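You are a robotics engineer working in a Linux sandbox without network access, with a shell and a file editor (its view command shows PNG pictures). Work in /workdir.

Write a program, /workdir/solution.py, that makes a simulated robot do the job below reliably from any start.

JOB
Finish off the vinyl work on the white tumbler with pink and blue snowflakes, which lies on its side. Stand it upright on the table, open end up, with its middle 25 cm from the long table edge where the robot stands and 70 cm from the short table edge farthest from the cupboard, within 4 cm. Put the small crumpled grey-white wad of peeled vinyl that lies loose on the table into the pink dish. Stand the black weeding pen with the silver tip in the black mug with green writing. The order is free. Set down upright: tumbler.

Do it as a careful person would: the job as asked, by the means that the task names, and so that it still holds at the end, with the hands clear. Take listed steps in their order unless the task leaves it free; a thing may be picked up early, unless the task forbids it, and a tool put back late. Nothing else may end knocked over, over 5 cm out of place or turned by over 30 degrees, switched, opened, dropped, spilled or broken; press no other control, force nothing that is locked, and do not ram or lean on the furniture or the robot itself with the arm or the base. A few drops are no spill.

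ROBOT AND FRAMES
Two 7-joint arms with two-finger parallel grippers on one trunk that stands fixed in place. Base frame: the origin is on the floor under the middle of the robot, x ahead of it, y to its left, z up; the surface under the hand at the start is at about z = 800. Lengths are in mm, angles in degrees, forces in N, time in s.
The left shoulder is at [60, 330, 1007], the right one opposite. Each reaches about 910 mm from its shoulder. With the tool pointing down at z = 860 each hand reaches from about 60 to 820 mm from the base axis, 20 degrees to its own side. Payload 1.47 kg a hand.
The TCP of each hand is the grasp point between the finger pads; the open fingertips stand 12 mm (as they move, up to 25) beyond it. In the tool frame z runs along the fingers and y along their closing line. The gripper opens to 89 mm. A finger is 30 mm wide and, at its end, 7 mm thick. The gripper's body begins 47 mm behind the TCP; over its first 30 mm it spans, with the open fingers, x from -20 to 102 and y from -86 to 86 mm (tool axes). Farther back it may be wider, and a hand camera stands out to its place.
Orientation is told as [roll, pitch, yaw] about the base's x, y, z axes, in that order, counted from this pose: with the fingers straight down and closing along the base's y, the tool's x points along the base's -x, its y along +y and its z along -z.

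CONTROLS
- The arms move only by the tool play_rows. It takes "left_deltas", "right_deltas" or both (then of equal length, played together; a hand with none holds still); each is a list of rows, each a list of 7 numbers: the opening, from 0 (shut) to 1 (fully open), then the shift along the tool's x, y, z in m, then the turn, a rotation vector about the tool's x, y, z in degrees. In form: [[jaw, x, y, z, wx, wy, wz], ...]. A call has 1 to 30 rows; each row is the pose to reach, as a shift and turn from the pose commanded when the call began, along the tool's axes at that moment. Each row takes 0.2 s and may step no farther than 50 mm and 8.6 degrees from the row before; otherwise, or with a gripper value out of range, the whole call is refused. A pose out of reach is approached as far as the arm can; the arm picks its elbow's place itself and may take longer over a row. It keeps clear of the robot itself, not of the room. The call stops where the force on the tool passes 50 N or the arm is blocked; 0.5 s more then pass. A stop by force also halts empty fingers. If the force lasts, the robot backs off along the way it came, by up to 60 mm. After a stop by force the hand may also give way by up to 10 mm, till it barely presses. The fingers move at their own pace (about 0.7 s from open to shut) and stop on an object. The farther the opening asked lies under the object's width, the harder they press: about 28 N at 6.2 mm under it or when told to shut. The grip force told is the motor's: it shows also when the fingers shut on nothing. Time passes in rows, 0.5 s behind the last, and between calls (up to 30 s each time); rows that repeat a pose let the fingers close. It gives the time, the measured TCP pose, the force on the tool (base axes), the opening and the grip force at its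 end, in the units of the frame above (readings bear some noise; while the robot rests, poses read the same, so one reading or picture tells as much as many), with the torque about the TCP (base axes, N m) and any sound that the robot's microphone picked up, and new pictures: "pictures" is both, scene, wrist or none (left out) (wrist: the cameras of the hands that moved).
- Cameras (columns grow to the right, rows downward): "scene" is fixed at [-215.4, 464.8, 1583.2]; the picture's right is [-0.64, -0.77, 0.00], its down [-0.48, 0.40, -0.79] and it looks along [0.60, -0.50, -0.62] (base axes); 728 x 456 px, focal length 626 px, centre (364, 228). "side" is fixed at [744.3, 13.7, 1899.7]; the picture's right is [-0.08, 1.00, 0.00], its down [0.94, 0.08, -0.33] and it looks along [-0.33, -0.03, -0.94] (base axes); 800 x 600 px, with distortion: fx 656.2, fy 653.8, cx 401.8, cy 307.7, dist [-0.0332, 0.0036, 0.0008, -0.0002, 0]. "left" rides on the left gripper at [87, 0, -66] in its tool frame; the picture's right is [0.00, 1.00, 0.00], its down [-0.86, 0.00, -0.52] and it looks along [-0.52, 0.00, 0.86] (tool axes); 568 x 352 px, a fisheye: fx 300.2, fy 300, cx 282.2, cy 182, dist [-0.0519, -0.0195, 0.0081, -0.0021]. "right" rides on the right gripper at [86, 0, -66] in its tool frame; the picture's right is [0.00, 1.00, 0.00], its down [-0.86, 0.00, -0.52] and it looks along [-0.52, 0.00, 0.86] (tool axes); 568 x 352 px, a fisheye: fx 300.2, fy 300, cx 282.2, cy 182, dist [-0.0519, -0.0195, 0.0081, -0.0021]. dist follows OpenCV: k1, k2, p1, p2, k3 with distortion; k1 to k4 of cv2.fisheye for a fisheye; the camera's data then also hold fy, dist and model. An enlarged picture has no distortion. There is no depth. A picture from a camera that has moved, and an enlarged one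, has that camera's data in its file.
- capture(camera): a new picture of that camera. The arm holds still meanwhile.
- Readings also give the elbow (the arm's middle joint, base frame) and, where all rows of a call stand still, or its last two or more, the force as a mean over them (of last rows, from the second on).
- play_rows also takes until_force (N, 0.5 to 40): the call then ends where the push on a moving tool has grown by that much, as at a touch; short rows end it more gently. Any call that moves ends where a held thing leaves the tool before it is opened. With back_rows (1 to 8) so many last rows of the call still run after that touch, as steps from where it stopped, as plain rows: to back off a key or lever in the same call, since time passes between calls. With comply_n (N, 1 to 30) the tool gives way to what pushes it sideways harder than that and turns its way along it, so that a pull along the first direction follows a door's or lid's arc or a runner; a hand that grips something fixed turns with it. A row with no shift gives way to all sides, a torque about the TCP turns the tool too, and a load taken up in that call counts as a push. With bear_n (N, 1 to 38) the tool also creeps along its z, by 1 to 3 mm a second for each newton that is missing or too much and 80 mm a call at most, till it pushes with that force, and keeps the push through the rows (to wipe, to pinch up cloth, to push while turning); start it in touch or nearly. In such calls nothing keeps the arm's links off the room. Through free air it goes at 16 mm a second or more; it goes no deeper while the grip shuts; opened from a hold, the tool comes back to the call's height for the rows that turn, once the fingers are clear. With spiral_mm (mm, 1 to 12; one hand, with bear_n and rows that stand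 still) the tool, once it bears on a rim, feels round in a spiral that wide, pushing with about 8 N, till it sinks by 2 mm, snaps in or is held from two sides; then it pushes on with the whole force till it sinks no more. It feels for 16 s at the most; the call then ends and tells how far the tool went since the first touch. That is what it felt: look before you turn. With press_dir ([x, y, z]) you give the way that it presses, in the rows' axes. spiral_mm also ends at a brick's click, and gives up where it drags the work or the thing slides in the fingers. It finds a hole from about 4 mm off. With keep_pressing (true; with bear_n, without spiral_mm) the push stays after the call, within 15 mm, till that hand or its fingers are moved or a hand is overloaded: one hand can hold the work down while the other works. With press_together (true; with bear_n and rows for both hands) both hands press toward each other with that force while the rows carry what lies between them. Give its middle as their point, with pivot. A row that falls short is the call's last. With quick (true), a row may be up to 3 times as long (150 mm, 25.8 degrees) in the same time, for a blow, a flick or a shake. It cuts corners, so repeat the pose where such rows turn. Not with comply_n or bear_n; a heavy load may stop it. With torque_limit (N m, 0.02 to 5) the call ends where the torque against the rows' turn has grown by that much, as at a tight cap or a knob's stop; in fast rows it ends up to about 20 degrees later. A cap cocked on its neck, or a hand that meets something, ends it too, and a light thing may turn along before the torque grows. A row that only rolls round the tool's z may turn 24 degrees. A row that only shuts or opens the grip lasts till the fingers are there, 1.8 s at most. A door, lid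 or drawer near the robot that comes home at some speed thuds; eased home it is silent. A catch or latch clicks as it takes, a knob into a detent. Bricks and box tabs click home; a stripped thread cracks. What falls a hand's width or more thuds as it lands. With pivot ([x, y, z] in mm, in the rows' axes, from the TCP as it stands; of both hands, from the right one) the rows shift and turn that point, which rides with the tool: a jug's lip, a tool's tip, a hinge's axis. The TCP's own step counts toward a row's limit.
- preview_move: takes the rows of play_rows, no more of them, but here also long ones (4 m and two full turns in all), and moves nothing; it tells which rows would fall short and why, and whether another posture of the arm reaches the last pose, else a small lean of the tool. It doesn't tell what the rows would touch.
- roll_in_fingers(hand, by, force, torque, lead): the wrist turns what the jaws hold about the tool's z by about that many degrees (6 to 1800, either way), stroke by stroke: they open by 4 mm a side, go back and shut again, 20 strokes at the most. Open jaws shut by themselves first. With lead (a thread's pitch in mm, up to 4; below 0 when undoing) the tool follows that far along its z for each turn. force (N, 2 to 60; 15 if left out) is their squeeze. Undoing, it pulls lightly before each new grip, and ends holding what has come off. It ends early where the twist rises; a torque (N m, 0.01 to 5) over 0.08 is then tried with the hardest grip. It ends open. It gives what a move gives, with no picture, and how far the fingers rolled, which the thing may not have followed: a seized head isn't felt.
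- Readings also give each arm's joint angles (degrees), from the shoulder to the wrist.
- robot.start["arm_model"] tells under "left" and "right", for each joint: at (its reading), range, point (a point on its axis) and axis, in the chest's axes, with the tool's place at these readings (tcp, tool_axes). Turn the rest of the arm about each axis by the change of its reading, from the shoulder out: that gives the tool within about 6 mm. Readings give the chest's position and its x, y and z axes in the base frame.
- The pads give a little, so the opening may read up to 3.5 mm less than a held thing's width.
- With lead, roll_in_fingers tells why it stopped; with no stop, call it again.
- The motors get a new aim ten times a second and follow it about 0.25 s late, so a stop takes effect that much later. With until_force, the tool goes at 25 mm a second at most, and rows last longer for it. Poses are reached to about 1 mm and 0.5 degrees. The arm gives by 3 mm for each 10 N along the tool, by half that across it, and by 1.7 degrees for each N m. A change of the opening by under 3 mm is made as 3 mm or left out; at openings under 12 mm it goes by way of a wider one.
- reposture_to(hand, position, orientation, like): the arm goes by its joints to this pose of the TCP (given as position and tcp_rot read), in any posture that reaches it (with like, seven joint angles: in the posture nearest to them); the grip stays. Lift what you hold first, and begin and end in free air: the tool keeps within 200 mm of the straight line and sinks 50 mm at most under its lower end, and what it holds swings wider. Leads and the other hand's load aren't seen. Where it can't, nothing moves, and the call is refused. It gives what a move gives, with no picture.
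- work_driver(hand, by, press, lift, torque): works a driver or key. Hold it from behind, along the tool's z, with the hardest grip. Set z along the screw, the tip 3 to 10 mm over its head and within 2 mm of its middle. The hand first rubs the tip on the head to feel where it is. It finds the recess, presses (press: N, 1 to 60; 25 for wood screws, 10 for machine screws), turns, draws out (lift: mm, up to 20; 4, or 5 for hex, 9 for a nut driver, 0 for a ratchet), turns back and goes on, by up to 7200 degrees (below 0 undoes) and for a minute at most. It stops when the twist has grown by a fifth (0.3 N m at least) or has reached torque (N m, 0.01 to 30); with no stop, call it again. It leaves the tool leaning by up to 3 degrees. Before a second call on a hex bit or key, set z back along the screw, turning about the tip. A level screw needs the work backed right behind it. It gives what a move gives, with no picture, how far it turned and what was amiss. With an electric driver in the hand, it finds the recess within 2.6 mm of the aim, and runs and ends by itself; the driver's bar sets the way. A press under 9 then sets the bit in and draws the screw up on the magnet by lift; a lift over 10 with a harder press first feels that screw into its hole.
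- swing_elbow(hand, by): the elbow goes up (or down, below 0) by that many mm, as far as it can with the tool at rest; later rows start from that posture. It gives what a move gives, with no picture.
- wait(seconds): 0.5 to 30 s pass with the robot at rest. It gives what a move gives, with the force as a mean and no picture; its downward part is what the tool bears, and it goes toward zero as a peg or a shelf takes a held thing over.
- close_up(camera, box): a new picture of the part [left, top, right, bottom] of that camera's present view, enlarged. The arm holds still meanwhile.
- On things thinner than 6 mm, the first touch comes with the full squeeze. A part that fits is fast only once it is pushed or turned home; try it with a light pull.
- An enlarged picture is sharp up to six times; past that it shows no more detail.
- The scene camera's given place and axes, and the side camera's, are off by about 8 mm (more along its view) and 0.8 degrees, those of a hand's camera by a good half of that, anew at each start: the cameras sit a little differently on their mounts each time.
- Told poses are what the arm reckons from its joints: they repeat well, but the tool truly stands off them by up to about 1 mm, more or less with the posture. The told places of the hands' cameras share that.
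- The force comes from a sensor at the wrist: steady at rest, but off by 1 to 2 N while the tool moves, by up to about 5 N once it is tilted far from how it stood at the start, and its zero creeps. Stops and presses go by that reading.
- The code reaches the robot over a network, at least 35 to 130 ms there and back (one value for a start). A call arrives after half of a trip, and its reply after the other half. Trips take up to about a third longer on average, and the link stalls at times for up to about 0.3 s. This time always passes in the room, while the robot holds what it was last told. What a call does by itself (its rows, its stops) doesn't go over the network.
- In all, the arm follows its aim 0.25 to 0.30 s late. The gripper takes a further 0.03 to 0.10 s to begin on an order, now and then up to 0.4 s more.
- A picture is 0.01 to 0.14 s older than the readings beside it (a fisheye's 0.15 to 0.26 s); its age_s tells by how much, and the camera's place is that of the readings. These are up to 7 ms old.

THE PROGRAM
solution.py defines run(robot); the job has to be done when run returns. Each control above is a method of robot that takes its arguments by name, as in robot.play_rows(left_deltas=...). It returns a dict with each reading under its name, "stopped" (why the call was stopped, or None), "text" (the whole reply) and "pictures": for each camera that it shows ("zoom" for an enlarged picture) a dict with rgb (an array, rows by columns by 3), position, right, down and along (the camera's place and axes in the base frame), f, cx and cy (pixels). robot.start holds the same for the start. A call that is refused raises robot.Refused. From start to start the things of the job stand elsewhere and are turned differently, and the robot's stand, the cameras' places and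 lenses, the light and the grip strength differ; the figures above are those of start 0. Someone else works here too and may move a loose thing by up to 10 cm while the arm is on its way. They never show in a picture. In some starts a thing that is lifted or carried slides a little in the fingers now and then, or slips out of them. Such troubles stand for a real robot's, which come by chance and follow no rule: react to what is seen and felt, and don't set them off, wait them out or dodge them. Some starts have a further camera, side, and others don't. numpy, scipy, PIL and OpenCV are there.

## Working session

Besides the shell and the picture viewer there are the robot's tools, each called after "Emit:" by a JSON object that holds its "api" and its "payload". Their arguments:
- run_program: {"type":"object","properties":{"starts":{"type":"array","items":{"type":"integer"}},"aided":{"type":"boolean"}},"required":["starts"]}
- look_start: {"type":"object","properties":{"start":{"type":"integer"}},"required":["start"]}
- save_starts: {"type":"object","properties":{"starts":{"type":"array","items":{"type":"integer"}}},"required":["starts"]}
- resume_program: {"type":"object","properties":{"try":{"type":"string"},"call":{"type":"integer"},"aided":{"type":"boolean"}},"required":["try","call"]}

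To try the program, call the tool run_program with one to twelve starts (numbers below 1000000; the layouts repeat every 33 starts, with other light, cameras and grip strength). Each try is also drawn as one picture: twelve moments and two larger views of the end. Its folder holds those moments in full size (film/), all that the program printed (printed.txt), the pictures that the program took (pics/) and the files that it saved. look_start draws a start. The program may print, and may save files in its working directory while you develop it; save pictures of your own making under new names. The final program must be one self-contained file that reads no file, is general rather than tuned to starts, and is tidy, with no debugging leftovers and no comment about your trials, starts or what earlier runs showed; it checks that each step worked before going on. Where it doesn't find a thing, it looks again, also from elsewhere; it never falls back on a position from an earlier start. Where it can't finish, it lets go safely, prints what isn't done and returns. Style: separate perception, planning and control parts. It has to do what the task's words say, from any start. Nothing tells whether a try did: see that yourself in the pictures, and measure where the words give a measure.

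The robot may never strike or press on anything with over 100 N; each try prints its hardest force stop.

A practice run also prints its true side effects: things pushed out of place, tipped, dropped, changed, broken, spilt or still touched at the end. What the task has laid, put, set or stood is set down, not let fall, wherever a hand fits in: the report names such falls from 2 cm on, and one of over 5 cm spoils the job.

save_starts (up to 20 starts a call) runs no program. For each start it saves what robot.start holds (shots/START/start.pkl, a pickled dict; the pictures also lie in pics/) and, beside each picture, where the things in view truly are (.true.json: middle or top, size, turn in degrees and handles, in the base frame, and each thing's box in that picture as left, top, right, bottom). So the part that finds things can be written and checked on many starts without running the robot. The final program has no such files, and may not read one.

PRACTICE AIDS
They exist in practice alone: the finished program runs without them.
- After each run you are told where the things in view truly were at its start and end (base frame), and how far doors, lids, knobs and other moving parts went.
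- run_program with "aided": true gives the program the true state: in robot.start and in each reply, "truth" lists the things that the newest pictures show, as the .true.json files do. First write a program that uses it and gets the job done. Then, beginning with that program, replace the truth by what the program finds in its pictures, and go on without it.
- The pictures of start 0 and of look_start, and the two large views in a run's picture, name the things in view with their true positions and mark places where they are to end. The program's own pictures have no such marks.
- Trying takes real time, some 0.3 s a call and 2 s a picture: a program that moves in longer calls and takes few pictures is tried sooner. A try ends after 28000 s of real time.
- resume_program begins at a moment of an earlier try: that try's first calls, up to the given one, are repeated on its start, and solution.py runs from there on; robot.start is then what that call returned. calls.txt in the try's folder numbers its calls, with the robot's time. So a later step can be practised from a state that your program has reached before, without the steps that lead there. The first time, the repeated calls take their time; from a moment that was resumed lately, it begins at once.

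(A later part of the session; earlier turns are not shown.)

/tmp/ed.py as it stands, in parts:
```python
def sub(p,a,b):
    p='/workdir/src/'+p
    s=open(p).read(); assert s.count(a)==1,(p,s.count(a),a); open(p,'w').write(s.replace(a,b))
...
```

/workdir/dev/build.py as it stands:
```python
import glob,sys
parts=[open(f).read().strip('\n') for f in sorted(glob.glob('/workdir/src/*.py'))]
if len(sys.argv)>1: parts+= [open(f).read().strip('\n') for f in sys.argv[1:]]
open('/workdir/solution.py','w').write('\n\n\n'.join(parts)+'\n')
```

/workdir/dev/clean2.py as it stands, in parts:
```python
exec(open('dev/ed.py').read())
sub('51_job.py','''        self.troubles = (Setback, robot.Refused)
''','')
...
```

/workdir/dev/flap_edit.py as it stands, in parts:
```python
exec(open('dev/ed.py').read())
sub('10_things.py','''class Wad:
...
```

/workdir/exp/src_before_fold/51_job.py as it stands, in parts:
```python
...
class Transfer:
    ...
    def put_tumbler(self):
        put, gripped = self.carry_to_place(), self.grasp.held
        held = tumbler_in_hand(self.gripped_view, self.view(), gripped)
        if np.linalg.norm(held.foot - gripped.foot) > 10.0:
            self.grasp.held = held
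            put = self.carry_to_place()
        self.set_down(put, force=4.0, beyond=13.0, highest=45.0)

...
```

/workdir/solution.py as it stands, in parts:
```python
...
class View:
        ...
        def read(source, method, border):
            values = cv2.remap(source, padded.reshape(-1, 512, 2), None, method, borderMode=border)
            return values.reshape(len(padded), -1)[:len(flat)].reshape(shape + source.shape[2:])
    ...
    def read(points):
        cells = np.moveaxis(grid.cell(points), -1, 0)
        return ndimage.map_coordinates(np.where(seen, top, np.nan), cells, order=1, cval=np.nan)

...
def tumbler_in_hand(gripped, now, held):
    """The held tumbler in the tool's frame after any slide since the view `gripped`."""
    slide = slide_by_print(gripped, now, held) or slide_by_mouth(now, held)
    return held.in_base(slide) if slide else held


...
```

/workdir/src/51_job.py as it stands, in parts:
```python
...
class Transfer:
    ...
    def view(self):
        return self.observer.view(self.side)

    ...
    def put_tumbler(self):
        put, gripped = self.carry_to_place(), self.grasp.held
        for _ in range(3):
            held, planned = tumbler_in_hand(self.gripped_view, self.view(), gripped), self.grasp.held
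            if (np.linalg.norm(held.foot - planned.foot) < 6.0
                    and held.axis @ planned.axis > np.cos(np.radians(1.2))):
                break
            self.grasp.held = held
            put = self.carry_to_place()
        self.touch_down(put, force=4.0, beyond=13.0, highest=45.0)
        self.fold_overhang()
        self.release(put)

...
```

Emit:
{"api": "run_program", "payload": {"starts": [23,27,30,13,20], "aided": true}}

```text
start 23: the program ran to its end; ended at 470 s after 341 calls; force stops 0; side effects: none; picture: runs/047_start23/film.png
truly, at the start (base frame, mm): snowflake tumbler middle [638.0, 163.0, 837.0], turned -112.0 degrees; craft table top [630.0, 150.0, 800.0], turned -90.0 degrees; vinyl wad middle [498.0, 139.0, 806.0], turned -122.0 degrees; scrap dish middle [504.0, -113.0, 815.0], turned 23.0 degrees; weeding pen middle [248.0, 9.0, 807.0], turned -90.0 degrees; steel mug middle [259.0, -162.0, 844.0], turned 143.0 degrees; vinyl overhang middle [542.0, 201.0, 836.0], its own corners [[538.0, 202.0, 800.0], [538.0, 202.0, 800.0], [546.0, 199.0, 800.0], [546.0, 199.0, 800.0]], 39% lying open; vinyl wad middle [517.0, -107.0, 811.0], turned 23.0 degrees; long vinyl strip middle [603.0, 149.0, 812.0], its own corners [[644.0, 120.0, 826.0], [550.0, 185.0, 802.0], [554.0, 189.0, 801.0], [645.0, 121.0, 821.0]], 100% lying open; tumbler cradle middle [545.0, -270.0, 821.0], turned -90.0 degrees; size label middle [695.0, -312.0, 950.0], turned 0.0 degrees
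truly, at the end (base frame, mm): snowflake tumbler middle [430.0, 302.0, 903.0], turned 60.0 degrees; craft table top [630.0, 150.0, 800.0], turned -90.0 degrees; vinyl wad middle [490.0, -122.0, 810.0], turned -90.0 degrees; scrap dish middle [504.0, -113.0, 815.0], turned 23.0 degrees; weeding pen middle [269.0, -200.0, 875.0], turned -7.0 degrees; steel mug middle [259.0, -163.0, 844.0], turned 143.0 degrees; epoxy cup middle [485.0, 650.0, 831.0], turned -90.0 degrees; resin ball middle [502.0, 479.0, 823.0], turned -90.0 degrees; microfibre cloth middle [543.0, -608.0, 803.0], its own corners [[466.0, -533.0, 803.0], [470.0, -680.0, 805.0], [617.0, -680.0, 804.0], [613.0, -533.0, 803.0]], 100% lying open; eye bolt middle [550.0, 484.0, 808.0], turned 100.0 degrees; paint brush middle [545.0, -480.0, 804.0], turned -2.0 degrees; short vinyl strip middle [397.0, 290.0, 872.0], its own corners [[410.0, 271.0, 816.0], [393.0, 309.0, 927.0], [394.0, 312.0, 927.0], [405.0, 275.0, 814.0]], 24% lying open; vinyl squeegee middle [490.0, -401.0, 805.0], turned -82.0 degrees; epoxy brush middle [465.0, 840.0, 804.0], turned -87.0 degrees; heat gun switch middle [639.0, 735.0, 857.0], turned to -12.0 degrees (shut -12.0, open 12.0); resin ball middle [620.0, 473.0, 826.0], turned -90.0 degrees
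truly, parts that move: weeding pen button slides from 0 (shut) to 5 (open) mm: -0 at the start, -0 to -0 on the way, -0 at the end; UV lamp key slides from 0 (shut) to 2 (open) mm: -0 at the start, -0 to -0 on the way, -0 at the end; heat gun switch turns from -12 (shut) to 12 (open) degrees: -12 at the start, -12 to -12 on the way, -12 at the end; kitchen scale tare button slides from 0 (shut) to 2 (open) mm: -0 at the start, -0 to -0 on the way, -0 at the end; UV lamp tray slides from 0 (shut) to 85 (open) mm: 0 at the start, 0 to 0 on the way, 0 at the end
Setback: the pen slipped out of the fingers
Setback: the tumbler slipped out of the fingers
Setback: the tumbler slipped out of the fingers
Done: put the wad of vinyl into the pink dish
Done: stand the weeding pen in the black mug
Done: stand the tumbler upright at its place

start 27: the program ran to its end; ended at 310 s after 213 calls; force stops 0; side effects: none; picture: runs/047_start27/film.png
truly, at the start (base frame, mm): snowflake tumbler middle [688.0, 163.0, 837.0], turned -111.0 degrees; vinyl wad middle [296.0, -60.0, 806.0], turned -163.0 degrees; scrap dish middle [425.0, 115.0, 815.0], turned -67.0 degrees; weeding pen middle [298.0, 9.0, 807.0], turned -90.0 degrees; steel mug middle [422.0, -235.0, 844.0], turned -59.0 degrees; vinyl wad middle [431.0, 102.0, 811.0], turned -67.0 degrees; vinyl overhang middle [592.0, 201.0, 836.0], its own corners [[587.0, 202.0, 800.0], [587.0, 202.0, 800.0], [596.0, 199.0, 800.0], [596.0, 199.0, 800.0]], 39% lying open; tumbler cradle middle [595.0, -270.0, 821.0], turned -90.0 degrees
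truly, at the end (base frame, mm): snowflake tumbler middle [480.0, 299.0, 903.0], turned -16.0 degrees; craft table top [680.0, 150.0, 800.0], turned -90.0 degrees; vinyl wad middle [414.0, 128.0, 810.0], turned -161.0 degrees; scrap dish middle [424.0, 115.0, 815.0], turned -66.0 degrees; weeding pen middle [458.0, -250.0, 875.0], turned -140.0 degrees; steel mug middle [425.0, -237.0, 844.0], turned -61.0 degrees; epoxy cup middle [535.0, 650.0, 831.0], turned -90.0 degrees; resin ball middle [552.0, 479.0, 823.0], turned -90.0 degrees; weeding pen button middle [468.0, -260.0, 941.0], slid to -0.0 (shut 0.0, open 5.0); microfibre cloth middle [593.0, -607.0, 803.0], its own corners [[516.0, -533.0, 803.0], [520.0, -680.0, 805.0], [667.0, -680.0, 804.0], [663.0, -533.0, 803.0]], 100% lying open; long vinyl strip middle [509.0, 317.0, 876.0], its own corners [[517.0, 300.0, 925.0], [499.0, 330.0, 814.0], [495.0, 332.0, 815.0], [516.0, 306.0, 926.0]], 20% lying open; eye bolt middle [600.0, 484.0, 808.0], turned 100.0 degrees; paint brush middle [595.0, -480.0, 804.0], turned -2.0 degrees; vinyl squeegee middle [540.0, -401.0, 805.0], turned -82.0 degrees; epoxy brush middle [515.0, 840.0, 804.0], turned -87.0 degrees
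truly, parts that move: weeding pen button slides from 0 (shut) to 5 (open) mm: -0 at the start, -0 to -0 on the way, -0 at the end; UV lamp key slides from 0 (shut) to 2 (open) mm: -0 at the start, -0 to -0 on the way, -0 at the end; heat gun switch turns from -12 (shut) to 12 (open) degrees: -12 at the start, -12 to -12 on the way, -12 at the end; kitchen scale tare button slides from 0 (shut) to 2 (open) mm: -0 at the start, -0 to -0 on the way, -0 at the end
Done: put the wad of vinyl into the pink dish
Done: stand the weeding pen in the black mug
Done: stand the tumbler upright at its place

start 30: the program ran to its end; ended at 328 s after 222 calls; force stops 0; side effects: none; picture: runs/047_start30/film.png
truly, at the start (base frame, mm): snowflake tumbler middle [638.0, 13.0, 837.0], turned -112.0 degrees; craft table top [630.0, 0.0, 800.0], turned -90.0 degrees; vinyl wad middle [335.0, 35.0, 806.0], turned 157.0 degrees; scrap dish middle [400.0, -99.0, 815.0], turned 34.0 degrees; weeding pen middle [248.0, -141.0, 807.0], turned -90.0 degrees; steel mug middle [382.0, -265.0, 844.0], turned -71.0 degrees; vinyl overhang middle [542.0, 51.0, 836.0], its own corners [[537.0, 52.0, 800.0], [538.0, 52.0, 800.0], [546.0, 49.0, 800.0], [546.0, 49.0, 800.0]], 39% lying open; weeding pen button middle [315.0, -140.0, 806.0], slid to -0.0 (shut 0.0, open 5.0); vinyl wad middle [412.0, -91.0, 811.0], turned 34.0 degrees; resin ball middle [502.0, 329.0, 823.0], turned -90.0 degrees; eye bolt middle [550.0, 334.0, 808.0], turned 100.0 degrees; resin ball middle [620.0, 323.0, 826.0], turned -90.0 degrees
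truly, at the end (base frame, mm): snowflake tumbler middle [429.0, 148.0, 903.0], turned -90.0 degrees; craft table top [630.0, 0.0, 800.0], turned -90.0 degrees; vinyl wad middle [388.0, -107.0, 810.0], turned 85.0 degrees; scrap dish middle [400.0, -99.0, 815.0], turned 34.0 degrees; weeding pen middle [423.0, -275.0, 876.0], turned -104.0 degrees; steel mug middle [383.0, -266.0, 844.0], turned -71.0 degrees; epoxy cup middle [485.0, 500.0, 831.0], turned -90.0 degrees; epoxy brush middle [465.0, 690.0, 804.0], turned -87.0 degrees; vinyl squeegee middle [490.0, -551.0, 805.0], turned -82.0 degrees; weeding pen button middle [434.0, -281.0, 942.0], slid to -0.0 (shut 0.0, open 5.0); paint brush middle [545.0, -630.0, 804.0], turned -2.0 degrees; heat gun switch middle [639.0, 585.0, 857.0], turned to -12.0 degrees (shut -12.0, open 12.0); heat gun middle [613.0, 585.0, 827.0], turned -90.0 degrees; microfibre cloth middle [543.0, -758.0, 803.0], its own corners [[466.0, -683.0, 803.0], [470.0, -830.0, 805.0], [616.0, -830.0, 804.0], [613.0, -683.0, 803.0]], 100% lying open; tumbler cradle middle [545.0, -420.0, 821.0], turned -90.0 degrees; size label middle [695.0, -462.0, 950.0], turned 0.0 degrees
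truly, parts that move: weeding pen button slides from 0 (shut) to 5 (open) mm: -0 at the start, -0 to -0 on the way, -0 at the end; heat gun switch turns from -12 (shut) to 12 (open) degrees: -12 at the start, -12 to -12 on the way, -12 at the end; turner arbor turns from 0 (shut) to 360 (open) degrees: 0 at the start, 0 to 0 on the way, 0 at the end; UV lamp key slides from 0 (shut) to 2 (open) mm: -0 at the start, -0 to -0 on the way, -0 at the end
Done: put the wad of vinyl into the pink dish
Done: stand the weeding pen in the black mug
Done: stand the tumbler upright at its place

start 13: the program ran to its end; ended at 318 s after 218 calls; force stops 0; side effects: none; picture: runs/047_start13/film.png
truly, at the start (base frame, mm): snowflake tumbler middle [638.0, 163.0, 837.0], turned -112.0 degrees; craft table top [630.0, 150.0, 800.0], turned -90.0 degrees; vinyl wad middle [250.0, -51.0, 806.0], turned 91.0 degrees; scrap dish middle [396.0, -12.0, 815.0], turned 72.0 degrees; weeding pen middle [248.0, 9.0, 807.0], turned -90.0 degrees; steel mug middle [244.0, -178.0, 844.0], turned 6.0 degrees; vinyl overhang middle [542.0, 201.0, 836.0], its own corners [[538.0, 202.0, 800.0], [538.0, 202.0, 800.0], [546.0, 199.0, 800.0], [546.0, 199.0, 800.0]], 39% lying open; vinyl wad middle [400.0, 2.0, 811.0], turned 72.0 degrees; tumbler cradle middle [545.0, -270.0, 821.0], turned -90.0 degrees
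truly, at the end (base frame, mm): snowflake tumbler middle [431.0, 299.0, 903.0], turned -4.0 degrees; craft table top [630.0, 150.0, 800.0], turned -90.0 degrees; vinyl wad middle [388.0, -26.0, 810.0], turned 117.0 degrees; scrap dish middle [396.0, -12.0, 815.0], turned 72.0 degrees; weeding pen middle [263.0, -182.0, 876.0], turned -105.0 degrees; steel mug middle [244.0, -178.0, 844.0], turned 6.0 degrees; epoxy cup middle [485.0, 650.0, 831.0], turned -90.0 degrees; resin ball middle [502.0, 479.0, 823.0], turned -90.0 degrees; microfibre cloth middle [543.0, -608.0, 803.0], its own corners [[466.0, -533.0, 803.0], [470.0, -680.0, 805.0], [617.0, -680.0, 804.0], [613.0, -533.0, 803.0]], 100% lying open; eye bolt middle [550.0, 484.0, 808.0], turned 100.0 degrees; paint brush middle [545.0, -480.0, 804.0], turned -2.0 degrees; vinyl squeegee middle [490.0, -401.0, 805.0], turned -82.0 degrees; epoxy brush middle [465.0, 840.0, 804.0], turned -87.0 degrees; heat gun switch middle [639.0, 735.0, 857.0], turned to -12.0 degrees (shut -12.0, open 12.0); resin ball middle [620.0, 473.0, 826.0], turned -90.0 degrees; heat gun middle [613.0, 735.0, 827.0], turned -90.0 degrees
truly, parts that move: weeding pen button slides from 0 (shut) to 5 (open) mm: -0 at the start, -0 to -0 on the way, -0 at the end; UV lamp key slides from 0 (shut) to 2 (open) mm: -0 at the start, -0 to -0 on the way, -0 at the end; heat gun switch turns from -12 (shut) to 12 (open) degrees: -12 at the start, -12 to -12 on the way, -12 at the end; kitchen scale tare button slides from 0 (shut) to 2 (open) mm: -0 at the start, -0 to -0 on the way, -0 at the end
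Done: put the wad of vinyl into the pink dish
Done: stand the weeding pen in the black mug
Done: stand the tumbler upright at its place

start 20: the program ran to its end; ended at 552 s after 409 calls; force stops 0; side effects: none; picture: runs/047_start20/film.png
truly, at the start (base frame, mm): snowflake tumbler middle [638.0, 113.0, 837.0], turned -111.0 degrees; craft table top [630.0, 100.0, 800.0], turned -90.0 degrees; vinyl wad middle [371.0, 15.0, 806.0], turned -48.0 degrees; scrap dish middle [550.0, -74.0, 815.0], turned 49.0 degrees; weeding pen middle [248.0, -41.0, 807.0], turned -90.0 degrees; steel mug middle [293.0, -221.0, 844.0], turned -41.0 degrees; weeding pen button middle [315.0, -40.0, 806.0], slid to -0.0 (shut 0.0, open 5.0); vinyl wad middle [560.0, -63.0, 811.0], turned 49.0 degrees; vinyl overhang middle [542.0, 151.0, 836.0], its own corners [[537.0, 152.0, 800.0], [537.0, 152.0, 800.0], [546.0, 149.0, 800.0], [546.0, 149.0, 800.0]], 39% lying open; tumbler cradle middle [545.0, -320.0, 821.0], turned -90.0 degrees
truly, at the end (base frame, mm): snowflake tumbler middle [431.0, 248.0, 903.0], turned -160.0 degrees; craft table top [630.0, 100.0, 800.0], turned -90.0 degrees; vinyl wad middle [544.0, -83.0, 810.0], turned -50.0 degrees; scrap dish middle [550.0, -74.0, 815.0], turned 49.0 degrees; weeding pen middle [286.0, -233.0, 876.0], turned -178.0 degrees; steel mug middle [293.0, -221.0, 844.0], turned -41.0 degrees; epoxy cup middle [485.0, 600.0, 831.0], turned -90.0 degrees; resin ball middle [502.0, 429.0, 823.0], turned -90.0 degrees; paint brush middle [545.0, -530.0, 804.0], turned -2.0 degrees; microfibre cloth middle [543.0, -657.0, 803.0], its own corners [[466.0, -583.0, 803.0], [470.0, -730.0, 805.0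], [617.0, -730.0, 804.0], [613.0, -583.0, 803.0]], 100% lying open; vinyl squeegee middle [490.0, -451.0, 805.0], turned -82.0 degrees; epoxy brush middle [465.0, 790.0, 804.0], turned -87.0 degrees; weeding pen button middle [282.0, -240.0, 943.0], slid to -0.0 (shut 0.0, open 5.0); heat gun switch middle [639.0, 685.0, 857.0], turned to -12.0 degrees (shut -12.0, open 12.0); eye bolt middle [550.0, 434.0, 808.0], turned 100.0 degrees; heat gun middle [613.0, 685.0, 827.0], turned -90.0 degrees
truly, parts that move: weeding pen button slides from 0 (shut) to 5 (open) mm: -0 at the start, -0 to -0 on the way, -0 at the end; UV lamp key slides from 0 (shut) to 2 (open) mm: -0 at the start, -0 to -0 on the way, -0 at the end; heat gun switch turns from -12 (shut) to 12 (open) degrees: -12 at the start, -12 to -12 on the way, -12 at the end; kitchen scale tare button slides from 0 (shut) to 2 (open) mm: -0 at the start, -0 to -0 on the way, -0 at the end
Setback: the fingers did not close on the wad
Setback: the wad began to roll between the fingers
Setback: the tumbler slipped out of the fingers
Setback: the tumbler slipped out of the fingers
Setback: the tumbler slipped out of the fingers
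Done: put the wad of vinyl into the pink dish
Done: stand the weeding pen in the black mug
Done: stand the tumbler upright at its place
```

```bash
cd /workdir; for s in 23 20; do echo == $s; awk '/===== tumbler/{p=1} p' runs/047_start$s/trace.txt | grep -E -B1 -A1 'held thing|SETBACK|^pick|slide_by|lower_to' | grep -E 'held thing|SETB|^pick|slide_by|lower_to|IN ' | cut -c1-135 ; done; for s in 27 30 13; do grep -E 'slide_by|lower_to_touch.*t[789]' runs/047_start$s/trace.txt | cut -c1-120; grep 'is_in_place bler' runs/047_start$s/trace.txt | tail -1 | cut -c1-80; done; cat dev/slips.sh
```

```text
== 23
pick tumbler -> (left Grasp P[642.8 160.  842.2] x-21 z158 t5 o88.8)  
  # 222 311.2 play l 3 [643.9, 157.8, 879.0] F [0.0, 0.2, 0.8] w 59.8 28.1 stopped in row 3 (left hand): the held thing left the tool; 
     IN tumbler [ 4.7  0.3 41.8] tilt 90 z 797.0
     IN tumbler [ 4.5 -0.3 41.1] tilt 90 z 797.0
lower_to_touch left P[643.1 160.  842.2] x-21 z162 t5 -> 36.1  2.8s
SETBACK Setback('the tumbler slipped out of the fingers')
pick tumbler -> (left Grasp P[649.5 154.5 842.2] x-21 z158 t5 o88.8)  
     IN tumbler [-5.7 -0.1  5.5] tilt 90 z 827.0
  # 259 360.6 play l 25 [529.4, 232.7, 937.2] F [0.3, 0.4, 0.1] w 0.0 20.5 stopped in row 14 (left hand): the held thing left the tool;
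     IN tumbler [-16.   61.7 100.7] tilt 90 z 792.0
     IN tumbler [-99.6 115.3 184.3] tilt 90 z 792.0
SETBACK Setback('the tumbler slipped out of the fingers')
pick tumbler -> (left Grasp P[595.4 255.5 842.2] x14 z-166 t5 o88.8)  
slide_by_print -> P[-0.7 -0.1 -1.1] x0 z110 t179  
     IN tumbler [-3.7  0.1  6.9] tilt 0 z 802.0
lower_to_touch left P[433.5 298.2 910.9] x135 z135 t85 -> -2.64  9.2s
== 20
pick tumbler -> (left Grasp P[640.9 109.  842.9] x-21 z158 t5 o88.8)  
     IN tumbler [-3.3 -0.   7. ] tilt 90 z 827.0
  # 259 365.4 play l 26 [559.9, 162.3, 919.9] F [-0.3, 0.8, 0.2] w 0.0 20.2 stopped in row 11 (left hand): the held thing left the tool
     IN tumbler [ 2.5 43.  81.1] tilt 90 z 796.0
     IN tumbler [-49.6 100.5 185.1] tilt 90 z 796.0
SETBACK Setback('the tumbler slipped out of the fingers')
pick tumbler -> (left Grasp P[607.3 173.3 842.9] x5 z-175 t5 o88.8)  1.2s
     IN tumbler [ 0.5 -0.3 41.2] tilt 90 z 797.0
lower_to_touch left P[607.3 173.1 842.2] x5 z-175 t5 -> 35.9  3.0s
SETBACK Setback('the tumbler slipped out of the fingers')
pick tumbler -> (left Grasp P[614.9 173.8 842.9] x4 z-176 t5 o88.8)  1.2s
     IN tumbler [-9.8  0.1  7. ] tilt 90 z 827.0
  # 334 454.8 play l 20 [569.8, 190.1, 908.9] F [0.0, 0.5, -0.3] w 0.0 19.6 stopped in row 6 (left hand): the held thing left the tool;
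     IN tumbler [ 8.1 29.8 73.3] tilt 90 z 797.0
     IN tumbler [-26.9  47.8 197.5] tilt 90 z 797.0
SETBACK Setback('the tumbler slipped out of the fingers')
pick tumbler -> (left Grasp P[612.3 180.  842.9] x7 z-173 t5 o88.8)  
slide_by_print -> P[-10.5   0.    0.4] x-0 z-23 t180  
slide_by_print -> P[-9.9 -0.   0.6] x0 z46 t179  
     IN tumbler [-16.8   0.7   7.2] tilt 0 z 800.0
lower_to_touch left P[429.2 253.2 921.2] x-75 z-75 t85 -> -0.793  6.3s
lower_to_touch right P[ 448.  -238.   923.7] x-45 z-45 t74 -> -0.919  8.7s
slide_by_print -> P[-1.2  0.1  0.2] x-0 z-77 t179  
lower_to_touch left P[478.2 293.6 909.7] x75 z75 t85 -> -0.27  5.7s
VIEW 40 left check/tumbler/is_in_place bler[480,299,903]-16/0 wad[414,128,810]-1
lower_to_touch left P[ 410.7 -267.7  923.6] x-30 z-30 t80 -> 1.38  9.3s
slide_by_print -> P[-0.7  0.  -0.7] x-0 z-80 t180  
lower_to_touch right P[424.4 148.8 910.2] x0 z0 t90 -> 1.83  8.3s
VIEW 40 right check/tumbler/is_in_place bler[429,148,903]-90/0 wad[388,-107,810]
lower_to_touch right P[ 253.  -170.   925.2] x-45 z-45 t74 -> -4.76  8.1s
slide_by_print -> P[-4.4 -0.2 -0.9] x0 z84 t177  
lower_to_touch left P[430.5 291.8 911.5] x90 z90 t85 -> 1.09  13.7s
VIEW 40 left check/tumbler/is_in_place bler[431,299,903]-4/0 wad[388,-26,810]117
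#!/bin/bash
for d in "$@"; do grep -n 'SETBACK.*\(slipped\|shifted\|come down\)' $d/trace.txt | cut -d: -f1 | while read n; do echo "== $d"; sed -n "$((n-${B:-9})),$((n))p" $d/trace.txt | grep -v '^VIEW' | sed 's/stopped in //; s/the commanded pose.*//; s/(left hand)//; s/(right hand)//' | cut -c1-150; done; done
```

```bash
cd /workdir; python3 - <<'EOF'
exec(open('dev/ed.py').read())
sub('51_job.py','''            held, planned = tumbler_in_hand(self.gripped_view, self.view(), gripped), self.grasp.held
            if (np.linalg.norm(held.foot - planned.foot) < 6.0
                    and held.axis @ planned.axis > np.cos(np.radians(1.2))):
''','''            held = tumbler_in_hand(self.gripped_view, self.view(), gripped)
            if (np.linalg.norm(held.foot - self.grasp.held.foot) < 6.0
                    and held.axis @ self.grasp.held.axis > np.cos(np.radians(1.2))):
''')
EOF
python3 dev/build.py; python3 dev/lint.py; cp solution.py final_v2.py; python3 dev/build.py exp/spy.py
```

```text
attrs never read set()
long [] trailing [] blank3 0
```

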